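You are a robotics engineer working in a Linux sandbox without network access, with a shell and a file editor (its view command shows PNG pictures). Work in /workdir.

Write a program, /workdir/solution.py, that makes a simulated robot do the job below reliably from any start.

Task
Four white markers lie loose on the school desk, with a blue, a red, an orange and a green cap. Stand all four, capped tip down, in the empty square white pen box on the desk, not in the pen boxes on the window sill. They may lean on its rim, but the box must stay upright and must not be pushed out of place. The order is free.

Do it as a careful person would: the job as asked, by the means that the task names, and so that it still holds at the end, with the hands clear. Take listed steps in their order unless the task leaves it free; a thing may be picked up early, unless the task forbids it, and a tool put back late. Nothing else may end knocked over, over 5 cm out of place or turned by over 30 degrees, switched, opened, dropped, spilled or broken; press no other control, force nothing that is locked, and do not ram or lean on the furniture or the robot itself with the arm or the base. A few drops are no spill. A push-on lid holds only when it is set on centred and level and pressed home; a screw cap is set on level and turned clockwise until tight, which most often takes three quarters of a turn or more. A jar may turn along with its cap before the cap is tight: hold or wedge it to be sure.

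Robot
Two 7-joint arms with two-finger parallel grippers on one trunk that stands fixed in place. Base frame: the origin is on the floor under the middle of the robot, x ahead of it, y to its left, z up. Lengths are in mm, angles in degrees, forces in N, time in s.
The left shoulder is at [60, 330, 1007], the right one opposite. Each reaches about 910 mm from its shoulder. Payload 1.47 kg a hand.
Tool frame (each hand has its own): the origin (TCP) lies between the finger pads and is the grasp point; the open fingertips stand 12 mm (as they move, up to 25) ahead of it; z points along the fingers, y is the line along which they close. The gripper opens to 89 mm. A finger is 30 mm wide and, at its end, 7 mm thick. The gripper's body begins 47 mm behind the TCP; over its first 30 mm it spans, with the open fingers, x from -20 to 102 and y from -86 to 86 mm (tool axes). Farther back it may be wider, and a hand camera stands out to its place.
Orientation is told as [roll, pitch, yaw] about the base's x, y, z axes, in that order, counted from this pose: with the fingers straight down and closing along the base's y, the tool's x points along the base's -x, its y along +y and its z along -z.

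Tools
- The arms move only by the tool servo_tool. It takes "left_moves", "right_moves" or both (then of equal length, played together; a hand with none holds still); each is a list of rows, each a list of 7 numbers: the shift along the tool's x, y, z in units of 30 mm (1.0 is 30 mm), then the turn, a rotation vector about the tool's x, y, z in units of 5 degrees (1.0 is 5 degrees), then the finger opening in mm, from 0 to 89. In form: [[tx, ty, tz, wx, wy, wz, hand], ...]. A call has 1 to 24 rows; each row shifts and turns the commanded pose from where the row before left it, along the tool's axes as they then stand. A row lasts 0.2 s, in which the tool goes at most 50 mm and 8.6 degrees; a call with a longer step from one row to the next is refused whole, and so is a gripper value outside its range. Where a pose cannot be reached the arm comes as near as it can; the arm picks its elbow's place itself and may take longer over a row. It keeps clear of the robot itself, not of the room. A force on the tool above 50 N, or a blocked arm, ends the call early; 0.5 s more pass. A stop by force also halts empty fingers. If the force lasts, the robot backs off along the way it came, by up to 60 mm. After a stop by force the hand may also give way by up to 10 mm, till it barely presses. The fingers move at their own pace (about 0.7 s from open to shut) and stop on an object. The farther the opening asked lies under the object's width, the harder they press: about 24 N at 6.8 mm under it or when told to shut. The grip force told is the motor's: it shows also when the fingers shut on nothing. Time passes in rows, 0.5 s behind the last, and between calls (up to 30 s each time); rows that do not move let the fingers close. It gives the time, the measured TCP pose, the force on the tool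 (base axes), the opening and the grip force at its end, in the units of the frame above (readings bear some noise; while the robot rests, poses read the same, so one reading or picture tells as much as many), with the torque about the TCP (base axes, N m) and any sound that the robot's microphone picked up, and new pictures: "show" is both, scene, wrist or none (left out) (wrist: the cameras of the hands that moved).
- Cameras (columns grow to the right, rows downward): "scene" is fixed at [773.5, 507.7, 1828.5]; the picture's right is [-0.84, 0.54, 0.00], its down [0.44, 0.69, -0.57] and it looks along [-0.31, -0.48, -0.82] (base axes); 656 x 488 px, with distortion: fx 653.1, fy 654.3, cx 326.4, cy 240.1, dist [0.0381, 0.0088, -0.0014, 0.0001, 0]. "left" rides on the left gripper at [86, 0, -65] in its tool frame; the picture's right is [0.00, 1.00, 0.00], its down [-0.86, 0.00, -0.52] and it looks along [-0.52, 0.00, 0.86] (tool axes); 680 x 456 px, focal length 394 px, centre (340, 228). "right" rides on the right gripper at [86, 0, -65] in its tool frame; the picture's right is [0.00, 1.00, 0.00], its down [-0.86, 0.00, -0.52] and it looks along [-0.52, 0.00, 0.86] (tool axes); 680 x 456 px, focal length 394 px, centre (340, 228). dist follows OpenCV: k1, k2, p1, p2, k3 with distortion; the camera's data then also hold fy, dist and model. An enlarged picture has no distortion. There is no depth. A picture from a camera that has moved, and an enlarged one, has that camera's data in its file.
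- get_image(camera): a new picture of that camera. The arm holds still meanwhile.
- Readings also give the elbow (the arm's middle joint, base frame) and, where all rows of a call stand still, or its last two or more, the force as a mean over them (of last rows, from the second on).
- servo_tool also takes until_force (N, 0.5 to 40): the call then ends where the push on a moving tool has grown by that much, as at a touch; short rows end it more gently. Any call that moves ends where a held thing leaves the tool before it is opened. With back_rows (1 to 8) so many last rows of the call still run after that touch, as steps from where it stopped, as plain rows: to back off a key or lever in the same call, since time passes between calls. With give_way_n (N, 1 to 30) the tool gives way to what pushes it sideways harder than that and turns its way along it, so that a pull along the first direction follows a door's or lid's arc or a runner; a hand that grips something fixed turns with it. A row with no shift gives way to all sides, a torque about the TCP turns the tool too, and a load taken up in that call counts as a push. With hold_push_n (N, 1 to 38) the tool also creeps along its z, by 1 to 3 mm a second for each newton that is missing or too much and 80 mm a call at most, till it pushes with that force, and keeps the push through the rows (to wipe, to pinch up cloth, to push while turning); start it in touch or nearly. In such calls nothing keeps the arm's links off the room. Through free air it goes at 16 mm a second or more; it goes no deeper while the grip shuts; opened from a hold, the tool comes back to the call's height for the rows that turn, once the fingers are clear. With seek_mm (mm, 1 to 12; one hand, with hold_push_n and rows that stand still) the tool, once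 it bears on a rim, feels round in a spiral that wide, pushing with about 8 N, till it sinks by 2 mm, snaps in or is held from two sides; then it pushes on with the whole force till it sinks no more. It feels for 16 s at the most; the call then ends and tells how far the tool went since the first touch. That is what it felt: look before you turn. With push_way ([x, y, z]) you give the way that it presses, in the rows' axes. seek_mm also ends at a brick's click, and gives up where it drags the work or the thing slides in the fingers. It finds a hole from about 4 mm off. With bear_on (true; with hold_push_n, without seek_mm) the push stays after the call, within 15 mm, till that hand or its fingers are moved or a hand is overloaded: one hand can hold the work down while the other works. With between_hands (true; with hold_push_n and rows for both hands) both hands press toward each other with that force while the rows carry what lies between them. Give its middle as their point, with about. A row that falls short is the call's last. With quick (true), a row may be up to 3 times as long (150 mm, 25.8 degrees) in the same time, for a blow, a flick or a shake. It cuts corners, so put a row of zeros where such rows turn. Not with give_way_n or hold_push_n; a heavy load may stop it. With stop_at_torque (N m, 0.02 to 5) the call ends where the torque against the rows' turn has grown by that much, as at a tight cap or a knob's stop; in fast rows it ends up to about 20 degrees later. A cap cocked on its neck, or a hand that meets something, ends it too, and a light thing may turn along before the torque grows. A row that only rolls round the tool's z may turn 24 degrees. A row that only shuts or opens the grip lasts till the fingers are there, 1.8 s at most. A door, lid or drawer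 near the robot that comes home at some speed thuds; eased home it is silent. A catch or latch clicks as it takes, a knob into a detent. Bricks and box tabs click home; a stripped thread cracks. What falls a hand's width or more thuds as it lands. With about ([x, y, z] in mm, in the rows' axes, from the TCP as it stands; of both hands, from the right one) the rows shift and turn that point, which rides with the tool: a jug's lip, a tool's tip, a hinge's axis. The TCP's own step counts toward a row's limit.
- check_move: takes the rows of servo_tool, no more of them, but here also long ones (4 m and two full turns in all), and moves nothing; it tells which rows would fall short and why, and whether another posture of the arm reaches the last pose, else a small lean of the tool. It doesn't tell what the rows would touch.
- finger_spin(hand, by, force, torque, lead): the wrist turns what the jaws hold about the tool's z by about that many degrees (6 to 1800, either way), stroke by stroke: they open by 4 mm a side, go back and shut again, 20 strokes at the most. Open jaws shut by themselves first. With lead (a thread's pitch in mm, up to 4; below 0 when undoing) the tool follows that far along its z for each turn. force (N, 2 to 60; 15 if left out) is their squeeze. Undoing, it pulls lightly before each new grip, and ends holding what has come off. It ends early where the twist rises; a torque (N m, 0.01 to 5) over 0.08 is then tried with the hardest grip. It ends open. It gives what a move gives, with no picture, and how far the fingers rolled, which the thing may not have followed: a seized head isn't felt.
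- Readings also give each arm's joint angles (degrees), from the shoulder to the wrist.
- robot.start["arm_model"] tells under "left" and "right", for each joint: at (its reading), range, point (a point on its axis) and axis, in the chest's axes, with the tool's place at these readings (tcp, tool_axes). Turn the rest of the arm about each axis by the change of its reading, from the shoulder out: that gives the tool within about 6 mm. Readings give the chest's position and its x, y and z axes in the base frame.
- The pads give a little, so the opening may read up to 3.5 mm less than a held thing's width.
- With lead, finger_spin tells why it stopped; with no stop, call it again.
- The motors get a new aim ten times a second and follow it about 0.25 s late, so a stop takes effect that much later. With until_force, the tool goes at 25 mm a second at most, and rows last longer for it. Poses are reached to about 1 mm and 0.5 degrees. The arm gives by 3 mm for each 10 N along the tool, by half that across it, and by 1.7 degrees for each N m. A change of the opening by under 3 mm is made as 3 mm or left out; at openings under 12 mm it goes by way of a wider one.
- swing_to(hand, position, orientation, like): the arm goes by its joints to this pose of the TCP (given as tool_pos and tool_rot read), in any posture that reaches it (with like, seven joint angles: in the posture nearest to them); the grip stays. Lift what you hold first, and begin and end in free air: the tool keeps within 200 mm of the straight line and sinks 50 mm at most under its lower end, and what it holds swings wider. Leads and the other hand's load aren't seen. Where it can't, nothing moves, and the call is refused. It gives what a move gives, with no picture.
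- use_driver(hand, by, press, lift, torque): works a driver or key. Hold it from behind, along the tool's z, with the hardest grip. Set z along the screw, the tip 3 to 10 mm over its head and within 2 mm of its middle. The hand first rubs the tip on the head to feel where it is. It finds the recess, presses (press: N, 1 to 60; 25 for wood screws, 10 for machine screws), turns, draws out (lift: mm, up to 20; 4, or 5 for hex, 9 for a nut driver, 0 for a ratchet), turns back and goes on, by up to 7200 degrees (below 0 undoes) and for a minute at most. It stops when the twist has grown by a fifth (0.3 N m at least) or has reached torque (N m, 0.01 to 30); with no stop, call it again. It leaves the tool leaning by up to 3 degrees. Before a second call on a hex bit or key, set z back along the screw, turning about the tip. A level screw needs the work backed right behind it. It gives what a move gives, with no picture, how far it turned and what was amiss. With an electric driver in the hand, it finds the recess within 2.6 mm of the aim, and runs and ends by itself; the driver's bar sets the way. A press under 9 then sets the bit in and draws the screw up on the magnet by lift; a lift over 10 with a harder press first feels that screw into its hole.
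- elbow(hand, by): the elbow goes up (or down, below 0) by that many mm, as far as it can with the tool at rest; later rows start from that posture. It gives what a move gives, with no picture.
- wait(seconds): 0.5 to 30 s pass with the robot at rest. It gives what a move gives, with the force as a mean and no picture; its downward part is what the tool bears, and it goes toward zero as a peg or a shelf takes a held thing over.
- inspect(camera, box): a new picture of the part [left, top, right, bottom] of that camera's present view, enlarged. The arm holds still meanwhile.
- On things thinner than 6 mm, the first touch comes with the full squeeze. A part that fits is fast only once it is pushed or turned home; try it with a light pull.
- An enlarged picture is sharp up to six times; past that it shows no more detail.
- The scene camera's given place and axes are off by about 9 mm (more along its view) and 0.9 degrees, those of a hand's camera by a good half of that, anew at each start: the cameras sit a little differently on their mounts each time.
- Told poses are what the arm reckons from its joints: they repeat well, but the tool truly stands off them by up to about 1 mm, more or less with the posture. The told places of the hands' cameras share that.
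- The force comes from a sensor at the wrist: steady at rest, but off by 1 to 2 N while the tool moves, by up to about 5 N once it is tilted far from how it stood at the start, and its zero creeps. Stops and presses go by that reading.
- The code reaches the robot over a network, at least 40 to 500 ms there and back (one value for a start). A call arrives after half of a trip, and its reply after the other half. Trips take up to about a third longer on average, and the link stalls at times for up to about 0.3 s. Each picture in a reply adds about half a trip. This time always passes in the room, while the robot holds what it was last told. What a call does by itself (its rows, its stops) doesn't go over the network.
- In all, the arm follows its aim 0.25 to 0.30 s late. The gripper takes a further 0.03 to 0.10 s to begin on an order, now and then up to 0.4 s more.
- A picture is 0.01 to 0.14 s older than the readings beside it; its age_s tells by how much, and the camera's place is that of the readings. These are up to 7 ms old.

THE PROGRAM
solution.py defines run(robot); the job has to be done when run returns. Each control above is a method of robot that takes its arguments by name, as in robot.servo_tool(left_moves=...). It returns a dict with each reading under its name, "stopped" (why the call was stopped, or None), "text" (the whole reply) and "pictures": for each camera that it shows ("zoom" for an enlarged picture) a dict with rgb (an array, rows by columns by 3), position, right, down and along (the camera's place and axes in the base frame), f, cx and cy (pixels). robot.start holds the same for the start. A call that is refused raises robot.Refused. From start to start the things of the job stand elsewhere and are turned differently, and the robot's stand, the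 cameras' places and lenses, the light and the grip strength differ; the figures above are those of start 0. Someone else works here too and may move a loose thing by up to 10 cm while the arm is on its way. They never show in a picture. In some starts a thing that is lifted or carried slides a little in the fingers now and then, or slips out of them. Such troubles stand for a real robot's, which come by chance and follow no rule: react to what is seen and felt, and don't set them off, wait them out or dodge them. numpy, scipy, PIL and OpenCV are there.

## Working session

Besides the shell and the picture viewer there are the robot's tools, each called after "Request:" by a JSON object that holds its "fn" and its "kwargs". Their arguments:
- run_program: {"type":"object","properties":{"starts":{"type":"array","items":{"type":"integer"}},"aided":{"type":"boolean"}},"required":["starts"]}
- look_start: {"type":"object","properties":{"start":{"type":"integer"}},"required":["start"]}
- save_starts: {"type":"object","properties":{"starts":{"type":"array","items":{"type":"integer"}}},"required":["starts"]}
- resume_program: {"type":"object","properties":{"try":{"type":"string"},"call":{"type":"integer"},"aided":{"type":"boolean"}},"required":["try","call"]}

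Start 0 reads:
time_s: 0.0
left_tool_pos: [359.1, 155.8, 1136.0]
left_tool_rot: [0.0, 0.0, 0.0]
left_ft_force: [0.0, 0.0, 0.0]
left_torque: [0.0, 0.0, 0.0]
left_finger_gap: 88.8
left_grasp_force: 0.0
left_joint angles: [65.6, -27.3, -25.2, 112.0, -11.3, 93.0, -137.7]
left_elbow: [41.9, 423.0, 1289.1]
right_tool_pos: [407.6, -218.9, 1084.4]
right_tool_rot: [-0.1, -0.1, 0.0]
right_ft_force: [0.0, 0.0, 0.0]
right_torque: [0.0, 0.0, 0.0]
right_finger_gap: 88.8
right_grasp_force: 0.0
right_joint angles: [78.2, -34.3, -43.8, 118.1, -23.1, 88.3, -139.5]
right_elbow: [68.2, -469.0, 1269.9]
chest position: [-0.0, 0.0, 1007.1]
chest axes: [[1.0, -0.0002, 0.0], [0.0002, 1.0, 0.0], [0.0, 0.0, 1.0]]
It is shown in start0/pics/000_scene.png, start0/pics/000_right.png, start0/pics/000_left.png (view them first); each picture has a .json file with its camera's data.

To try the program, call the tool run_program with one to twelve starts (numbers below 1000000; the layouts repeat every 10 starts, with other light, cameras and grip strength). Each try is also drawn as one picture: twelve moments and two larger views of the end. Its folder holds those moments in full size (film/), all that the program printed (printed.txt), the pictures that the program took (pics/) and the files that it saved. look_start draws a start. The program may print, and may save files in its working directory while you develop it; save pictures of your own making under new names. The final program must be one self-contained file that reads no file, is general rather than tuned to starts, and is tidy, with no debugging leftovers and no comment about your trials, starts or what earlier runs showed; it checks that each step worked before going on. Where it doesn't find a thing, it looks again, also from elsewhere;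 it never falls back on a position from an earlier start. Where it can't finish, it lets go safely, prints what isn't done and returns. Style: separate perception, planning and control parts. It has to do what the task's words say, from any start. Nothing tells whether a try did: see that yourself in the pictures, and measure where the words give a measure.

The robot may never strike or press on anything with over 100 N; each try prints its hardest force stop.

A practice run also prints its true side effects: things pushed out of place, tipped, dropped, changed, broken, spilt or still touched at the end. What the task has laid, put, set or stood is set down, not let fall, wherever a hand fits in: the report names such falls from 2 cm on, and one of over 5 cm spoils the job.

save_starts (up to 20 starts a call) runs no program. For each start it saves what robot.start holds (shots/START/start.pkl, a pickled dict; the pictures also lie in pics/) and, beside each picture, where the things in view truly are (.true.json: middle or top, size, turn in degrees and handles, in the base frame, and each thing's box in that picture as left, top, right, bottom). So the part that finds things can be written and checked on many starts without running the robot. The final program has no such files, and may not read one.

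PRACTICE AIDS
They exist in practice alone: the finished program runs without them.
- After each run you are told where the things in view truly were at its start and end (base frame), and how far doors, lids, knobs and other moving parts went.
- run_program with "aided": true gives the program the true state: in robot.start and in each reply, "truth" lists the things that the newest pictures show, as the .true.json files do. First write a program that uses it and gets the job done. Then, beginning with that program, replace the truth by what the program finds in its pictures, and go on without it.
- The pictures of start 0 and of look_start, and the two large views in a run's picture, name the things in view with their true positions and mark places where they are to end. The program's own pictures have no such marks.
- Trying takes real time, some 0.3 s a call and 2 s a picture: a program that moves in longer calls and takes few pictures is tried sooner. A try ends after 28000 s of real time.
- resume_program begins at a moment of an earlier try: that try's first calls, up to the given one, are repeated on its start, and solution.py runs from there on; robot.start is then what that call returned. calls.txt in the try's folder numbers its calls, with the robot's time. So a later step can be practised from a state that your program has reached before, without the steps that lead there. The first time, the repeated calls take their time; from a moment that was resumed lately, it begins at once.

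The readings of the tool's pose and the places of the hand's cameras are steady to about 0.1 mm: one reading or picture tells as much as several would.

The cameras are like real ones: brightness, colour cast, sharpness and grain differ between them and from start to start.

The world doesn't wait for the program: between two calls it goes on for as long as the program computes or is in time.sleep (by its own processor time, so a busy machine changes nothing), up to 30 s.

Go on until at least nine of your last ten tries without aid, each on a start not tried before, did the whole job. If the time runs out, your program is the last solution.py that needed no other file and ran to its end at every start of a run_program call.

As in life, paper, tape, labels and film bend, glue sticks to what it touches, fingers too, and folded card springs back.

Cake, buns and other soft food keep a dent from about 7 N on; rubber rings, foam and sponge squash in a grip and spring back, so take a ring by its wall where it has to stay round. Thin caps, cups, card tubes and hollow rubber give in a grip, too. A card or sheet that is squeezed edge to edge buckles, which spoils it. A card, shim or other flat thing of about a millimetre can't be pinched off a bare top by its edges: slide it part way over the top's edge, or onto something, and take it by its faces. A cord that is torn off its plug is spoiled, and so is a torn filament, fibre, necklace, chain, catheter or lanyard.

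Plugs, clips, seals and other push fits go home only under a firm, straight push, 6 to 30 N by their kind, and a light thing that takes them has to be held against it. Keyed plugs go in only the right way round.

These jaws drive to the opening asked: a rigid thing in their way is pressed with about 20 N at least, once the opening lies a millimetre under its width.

View /workdir/start0/pics/000_scene.png

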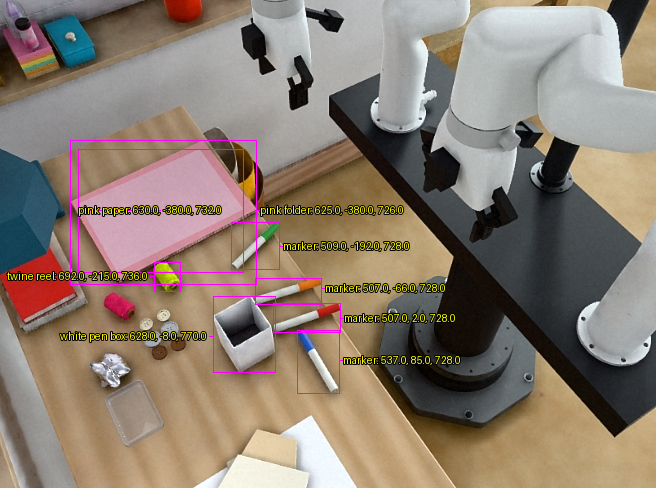

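View /workdir/start0/pics/000_right.png

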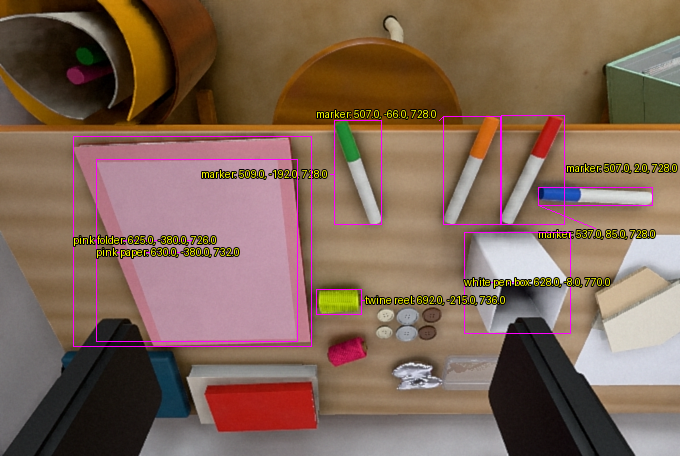

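View /workdir/start0/pics/000_left.png

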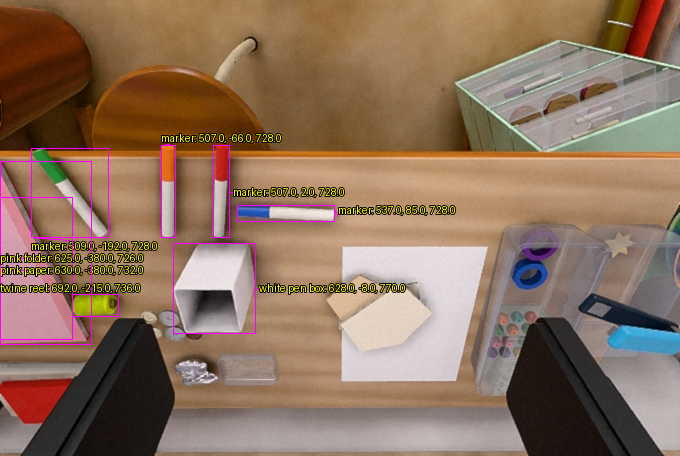

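```bash
cd /workdir; ls -laR . | head -50; for f in start0/pics/*.json; do echo $f; cat $f; echo; done; nproc; free -g; python3 -c "import cv2, scipy, numpy; print(cv2.__version__, scipy.__version__, numpy.__version__)"; python3 --version
```

```text
.:
total 16
drwxr-xr-x  4 agent agent 4096 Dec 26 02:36 .
drwxr-xr-x 22 root  root  4096 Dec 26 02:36 ..
drwxr-xr-x  2 agent agent 4096 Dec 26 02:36 pics
drwxr-xr-x  3 agent agent 4096 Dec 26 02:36 start0

./pics:
total 8
drwxr-xr-x 2 agent agent 4096 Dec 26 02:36 .
drwxr-xr-x 4 agent agent 4096 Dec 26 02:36 ..

./start0:
total 12
drwxr-xr-x 3 agent agent 4096 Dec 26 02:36 .
drwxr-xr-x 4 agent agent 4096 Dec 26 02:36 ..
drwxr-xr-x 2 agent agent 4096 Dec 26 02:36 pics

./start0/pics:
total 1336
drwxr-xr-x 2 agent agent   4096 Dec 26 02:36 .
drwxr-xr-x 3 agent agent   4096 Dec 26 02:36 ..
-rw-r--r-- 1 agent agent    190 Jan  1  1970 000_left.json
-rw-r--r-- 1 agent agent 444316 Jan  1  1970 000_left.png
-rw-r--r-- 1 agent agent    194 Jan  1  1970 000_right.json
-rw-r--r-- 1 agent agent 413789 Jan  1  1970 000_right.png
-rw-r--r-- 1 agent agent    273 Jan  1  1970 000_scene.json
-rw-r--r-- 1 agent agent 479892 Jan  1  1970 000_scene.png
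start0/pics/000_left.json
{"position": [272.9, 154.9, 1200.3], "right": [-0.0, 1.0, 0.0023], "down": [0.8557, -0.0011, 0.5176], "along": [0.5176, 0.002, -0.8557], "f": 394.0, "cx": 340.0, "cy": 228.0, "age_s": 0.074}
start0/pics/000_right.json
{"position": [321.5, -219.6, 1149.9], "right": [-0.0002, 1.0, 0.0002], "down": [0.8554, 0.0001, 0.5178], "along": [0.5178, 0.0004, -0.8554], "f": 394.0, "cx": 340.0, "cy": 228.0, "age_s": 0.095}
start0/pics/000_scene.json
{"position": [773.5, 507.7, 1828.5], "right": [-0.8426, 0.5386, 0.0], "down": [0.4436, 0.694, -0.5671], "along": [-0.3054, -0.4778, -0.8236], "f": 653.1, "cx": 326.4, "cy": 240.1, "fy": 654.3, "dist": [0.0381, 0.0088, -0.0014, 0.0001, 0], "model": "radial", "age_s": 0.094}
2
               total        used        free      shared  buff/cache   available
Mem:               3           0           3           0           0           3
Swap:              0           0           0
4.12.0 1.16.1 2.3.5
Python 3.13.15
```

Request:
{"fn": "save_starts", "kwargs": {"starts": [0,1,2,3,4,5,6,7,8,9,10,11,12,13,14,15,16,17,18,19]}}

```text
shots/0: start.pkl, pics/000_scene.true.json, pics/000_right.true.json, pics/000_left.true.json
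shots/1: start.pkl, pics/000_scene.true.json, pics/000_right.true.json, pics/000_left.true.json
shots/2: start.pkl, pics/000_scene.true.json, pics/000_right.true.json, pics/000_left.true.json
shots/3: start.pkl, pics/000_scene.true.json, pics/000_right.true.json, pics/000_left.true.json
shots/4: start.pkl, pics/000_scene.true.json, pics/000_right.true.json, pics/000_left.true.json
shots/5: start.pkl, pics/000_scene.true.json, pics/000_right.true.json, pics/000_left.true.json
shots/6: start.pkl, pics/000_scene.true.json, pics/000_right.true.json, pics/000_left.true.json
shots/7: start.pkl, pics/000_scene.true.json, pics/000_right.true.json, pics/000_left.true.json
shots/8: start.pkl, pics/000_scene.true.json, pics/000_right.true.json, pics/000_left.true.json
shots/9: start.pkl, pics/000_scene.true.json, pics/000_right.true.json, pics/000_left.true.json
shots/10: start.pkl, pics/000_scene.true.json, pics/000_right.true.json, pics/000_left.true.json
shots/11: start.pkl, pics/000_scene.true.json, pics/000_right.true.json, pics/000_left.true.json
shots/12: start.pkl, pics/000_scene.true.json, pics/000_right.true.json, pics/000_left.true.json
shots/13: start.pkl, pics/000_scene.true.json, pics/000_right.true.json, pics/000_left.true.json
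shots/14: start.pkl, pics/000_scene.true.json, pics/000_right.true.json, pics/000_left.true.json
shots/15: start.pkl, pics/000_scene.true.json, pics/000_right.true.json, pics/000_left.true.json
shots/16: start.pkl, pics/000_scene.true.json, pics/000_right.true.json, pics/000_left.true.json
shots/17: start.pkl, pics/000_scene.true.json, pics/000_right.true.json, pics/000_left.true.json
shots/18: start.pkl, pics/000_scene.true.json, pics/000_right.true.json, pics/000_left.true.json
shots/19: start.pkl, pics/000_scene.true.json, pics/000_right.true.json, pics/000_left.true.json
```

```bash
cd /workdir; ls shots/0 shots/0/pics; cat shots/0/pics/000_scene.true.json; echo; cat shots/0/pics/000_left.true.json; echo; python3 -c "
import pickle
d=pickle.load(open('shots/0/start.pkl','rb'))
for k,v in d.items():
    if k=='pictures':
        for c,p in v.items(): print(c,{a:(b if a!='rgb' else b.shape) for a,b in p.items()})
    else: print(k,repr(v))
"
```

```text
shots/0:
pics
start.pkl

shots/0/pics:
000_left.json
000_left.png
000_left.true.json
000_right.json
000_right.png
000_right.true.json
000_scene.json
000_scene.png
000_scene.true.json
{"time_s": 0.0, "things": [{"name": "marker", "centre": [537.0, 85.0, 728.0], "size": [16.0, 16.0, 129.0], "yaw": -4.0, "tilt": 90, "foot_top_z": [720.0, 736.0], "box": [297, 330, 339, 393]}, {"name": "white pen box", "centre": [628.0, -8.0, 770.0], "size": [75.0, 75.0, 100.0], "yaw": 91.0, "tilt": 0, "foot_top_z": [720.0, 820.0], "box": [213, 296, 275, 372]}, {"name": "marker", "centre": [507.0, 2.0, 728.0], "size": [16.0, 16.0, 129.0], "yaw": -6.0, "tilt": 90, "foot_top_z": [720.0, 736.0], "box": [273, 303, 340, 332]}, {"name": "marker", "centre": [507.0, -66.0, 728.0], "size": [16.0, 16.0, 129.0], "yaw": -6.0, "tilt": 90, "foot_top_z":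 [720.0, 736.0], "box": [255, 278, 321, 304]}, {"name": "marker", "centre": [509.0, -192.0, 728.0], "size": [16.0, 16.0, 129.0], "yaw": 9.0, "tilt": 90, "foot_top_z": [720.0, 736.0], "box": [231, 222, 279, 269]}, {"name": "pink paper", "centre": [630.0, -380.0, 732.0], "corners": [[772.0, -478.0, 732.0], [768.0, -278.0, 732.0], [488.0, -283.0, 732.0], [492.0, -483.0, 732.0]], "top_z": 733.0, "own_corners": [[488.0, -283.0, 732.0], [492.0, -483.0, 732.0], [772.0, -478.0, 732.0], [768.0, -278.0, 732.0]], "lies_open": 1.0, "box": [78, 149, 243, 272]}, {"name": "pink folder", "centre": [625.0, -380.0, 726.0], "size": [235.0, 310.0, 12.0], "yaw": -88.0, "tilt": 0, "foot_top_z": [720.0, 732.0], "box": [70, 140, 256, 284]}, {"name": "twine reel", "centre": [692.0, -215.0, 736.0], "size": [60.0, 34.0, 32.0], "yaw": -86.0, "tilt": 0, "foot_top_z": [720.0, 752.0], "box": [154, 262, 180, 291]}]}
{"time_s": 0.0, "things": [{"name": "marker", "centre": [537.0, 85.0, 728.0], "size": [16.0, 16.0, 129.0], "yaw": -4.0, "tilt": 90, "foot_top_z": [720.0, 736.0], "box": [237, 205, 334, 221]}, {"name": "white pen box", "centre": [628.0, -8.0, 770.0], "size": [75.0, 75.0, 100.0], "yaw": 91.0, "tilt": 0, "foot_top_z": [720.0, 820.0], "box": [173, 243, 255, 333]}, {"name": "marker", "centre": [507.0, 2.0, 728.0], "size": [16.0, 16.0, 129.0], "yaw": -6.0, "tilt": 90, "foot_top_z": [720.0, 736.0], "box": [213, 145, 229, 237]}, {"name": "marker", "centre": [507.0, -66.0, 728.0], "size": [16.0, 16.0, 129.0], "yaw": -6.0, "tilt": 90, "foot_top_z": [720.0, 736.0], "box": [161, 145, 175, 237]}, {"name": "marker", "centre": [509.0, -192.0, 728.0], "size": [16.0, 16.0, 129.0], "yaw": 9.0, "tilt": 90, "foot_top_z": [720.0, 736.0], "box": [31, 148, 108, 237]}, {"name": "pink paper", "centre": [630.0, -380.0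, 732.0], "corners": [[772.0, -478.0, 732.0], [768.0, -278.0, 732.0], [488.0, -283.0, 732.0], [492.0, -483.0, 732.0]], "top_z": 733.0, "own_corners": [[488.0, -283.0, 732.0], [492.0, -483.0, 732.0], [772.0, -478.0, 732.0], [768.0, -278.0, 732.0]], "lies_open": 1.0, "box": [0, 197, 72, 339]}, {"name": "pink folder", "centre": [625.0, -380.0, 726.0], "size": [235.0, 310.0, 12.0], "yaw": -88.0, "tilt": 0, "foot_top_z": [720.0, 732.0], "box": [0, 161, 91, 344]}, {"name": "twine reel", "centre": [692.0, -215.0, 736.0], "size": [60.0, 34.0, 32.0], "yaw": -86.0, "tilt": 0, "foot_top_z": [720.0, 752.0], "box": [72, 294, 118, 316]}]}
stopped None
text 'time_s: 0.0\nleft_tool_pos: [359.1, 155.8, 1136.0]\nleft_tool_rot: [0.0, 0.0, 0.0]\nleft_ft_force: [0.0, 0.0, 0.0]\nleft_torque: [0.0, 0.0, 0.0]\nleft_finger_gap: 88.8\nleft_grasp_force: 0.0\nleft_joint angles: [65.6, -27.3, -25.2, 112.0, -11.3, 93.0, -137.7]\nleft_elbow: [41.9, 423.0, 1289.1]\nright_tool_pos: [407.6, -218.9, 1084.4]\nright_tool_rot: [-0.1, -0.1, 0.0]\nright_ft_force: [0.0, 0.0, 0.0]\nright_torque: [0.0, 0.0, 0.0]\nright_finger_gap: 88.8\nright_grasp_force: 0.0\nright_joint angles: [78.2, -34.3, -43.8, 118.1, -23.1, 88.3, -139.5]\nright_elbow: [68.2, -469.0, 1269.9]\nchest position: [-0.0, 0.0, 1007.1]\nchest axes: [[1.0, -0.0002, 0.0], [0.0002, 1.0, 0.0], [0.0, 0.0, 1.0]]'
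time_s 0.0
left_tool_pos [359.1, 155.8, 1136.0]
left_tool_rot [0.0, 0.0, 0.0]
left_ft_force [0.0, 0.0, 0.0]
left_torque [0.0, 0.0, 0.0]
left_finger_gap 88.8
left_grasp_force 0.0
left_joint angles [65.6, -27.3, -25.2, 112.0, -11.3, 93.0, -137.7]
left_elbow [41.9, 423.0, 1289.1]
right_tool_pos [407.6, -218.9, 1084.4]
right_tool_rot [-0.1, -0.1, 0.0]
right_ft_force [0.0, 0.0, 0.0]
right_torque [0.0, 0.0, 0.0]
right_finger_gap 88.8
right_grasp_force 0.0
right_joint angles [78.2, -34.3, -43.8, 118.1, -23.1, 88.3, -139.5]
right_elbow [68.2, -469.0, 1269.9]
chest position [-0.0, 0.0, 1007.1]
chest axes [[1.0, -0.0002, 0.0], [0.0002, 1.0, 0.0], [0.0, 0.0, 1.0]]
scene {'position': array([ 773.5,  507.7, 1828.5]), 'right': array([-0.8426,  0.5386,  0.    ]), 'down': array([ 0.4436,  0.694 , -0.5671]), 'along': array([-0.3054, -0.4778, -0.8236]), 'f': 653.1, 'cx': 326.4, 'cy': 240.1, 'fy': 654.3, 'dist': array([ 0.0381,  0.0088, -0.0014,  0.0001,  0.    ]), 'model': 'radial', 'age_s': 0.094, 'rgb': (488, 656, 3)}
right {'position': array([ 321.5, -219.6, 1149.9]), 'right': array([-2.e-04,  1.e+00,  2.e-04]), 'down': array([8.554e-01, 1.000e-04, 5.178e-01]), 'along': array([ 5.178e-01,  4.000e-04, -8.554e-01]), 'f': 394.0, 'cx': 340.0, 'cy': 228.0, 'age_s': 0.095, 'rgb': (456, 680, 3)}
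left {'position': array([ 272.9,  154.9, 1200.3]), 'right': array([-0.    ,  1.    ,  0.0023]), 'down': array([ 0.8557, -0.0011,  0.5176]), 'along': array([ 0.5176,  0.002 , -0.8557]), 'f': 394.0, 'cx': 340.0, 'cy': 228.0, 'age_s': 0.074, 'rgb': (456, 680, 3)}
arm_model {'left': {'at': [65.57, -27.32, -25.22, 112.01, -11.33, 92.99, -137.74], 'range': [[-175.0, 175.0], [-116.0, 118.0], [-175.0, 175.0], [-3.0, 181.0], [-175.0, 175.0], [-95.0, 178.0], [-175.0, 175.0]], 'point': [[60.0, 330.0, 0.0], [60.0, 330.0, 0.0], [4.4, 452.4, 260.3], [42.2, 423.3, 282.1], [302.6, 207.0, 375.8], [302.6, 207.0, 375.8], [358.8, 156.0, 278.8]], 'axis': [[0.0, 0.0, -1.0], [0.9105, 0.4135, 0.0], [0.1898, -0.4179, -0.8885], [0.6672, 0.7187, -0.1955], [-0.7389, 0.6718, -0.0519], [0.6727, 0.7399, 0.0006], [-0.0003, -0.0006, 1.0]], 'slides': [False, False, False, False, False, False, False], 'tcp': [358.9, 156.1, 129.0], 'tool_axes': [[-1.0, 0.0003, -0.0003], [0.0003, 1.0, 0.0006], [0.0003, 0.0006, -1.0]]}, 'right': {'at': [78.17, -34.35, -43.83, 118.14, -23.1, 88.26, -139.49], 'range': [[-175.0, 175.0], [-116.0, 118.0], [-175.0, 175.0], [-3.0, 181.0], [-175.0, 175.0], [-95.0, 178.0], [-175.0, 175.0]], 'point': [[60.0, -330.0, 0.0], [60.0, -330.0, 0.0], [26.1, -491.8, 241.9], [68.1, -468.7, 263.3], [349.7, -267.9, 324.1], [349.7, -267.9, 324.1], [407.6, -218.6, 227.1]], 'axis': [[0.0, 0.0, 1.0], [-0.9788, 0.2049, 0.0], [-0.1156, -0.5523, 0.8256], [-0.5889, 0.7075, 0.3908], [0.7599, 0.6493, -0.0304], [-0.6497, 0.7602, -0.0014], [0.0009, -0.0011, -1.0]], 'slides': [False, False, False, False, False, False, False], 'tcp': [407.7, -218.8, 77.3], 'tool_axes': [[-1.0, 0.0, -0.0009], [0.0, 1.0, -0.0011], [0.0009, -0.0011, -1.0]]}}
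```

```bash
cd /workdir; mkdir -p dev; cat > dev/mont.py <<'E'
import pickle,sys,numpy as np,cv2
for cam in ['scene','left','right']:
    ims=[]
    for s in range(10):
        d=pickle.load(open(f'shots/{s}/start.pkl','rb'))
        im=d['pictures'][cam]['rgb'][:,:,::-1].copy()
        cv2.putText(im,str(s),(10,30),0,1,(0,255,255),2)
        ims.append(im)
    ims+= [np.zeros_like(im)]*2
    for k in range(2):
        sub=ims[k*6:k*6+6]
        cv2.imwrite(f'dev/m_{cam}{k}.png',np.vstack([np.hstack(sub[:3]),np.hstack(sub[3:])]))
E
python3 dev/mont.py
```

```text
(no output)
```

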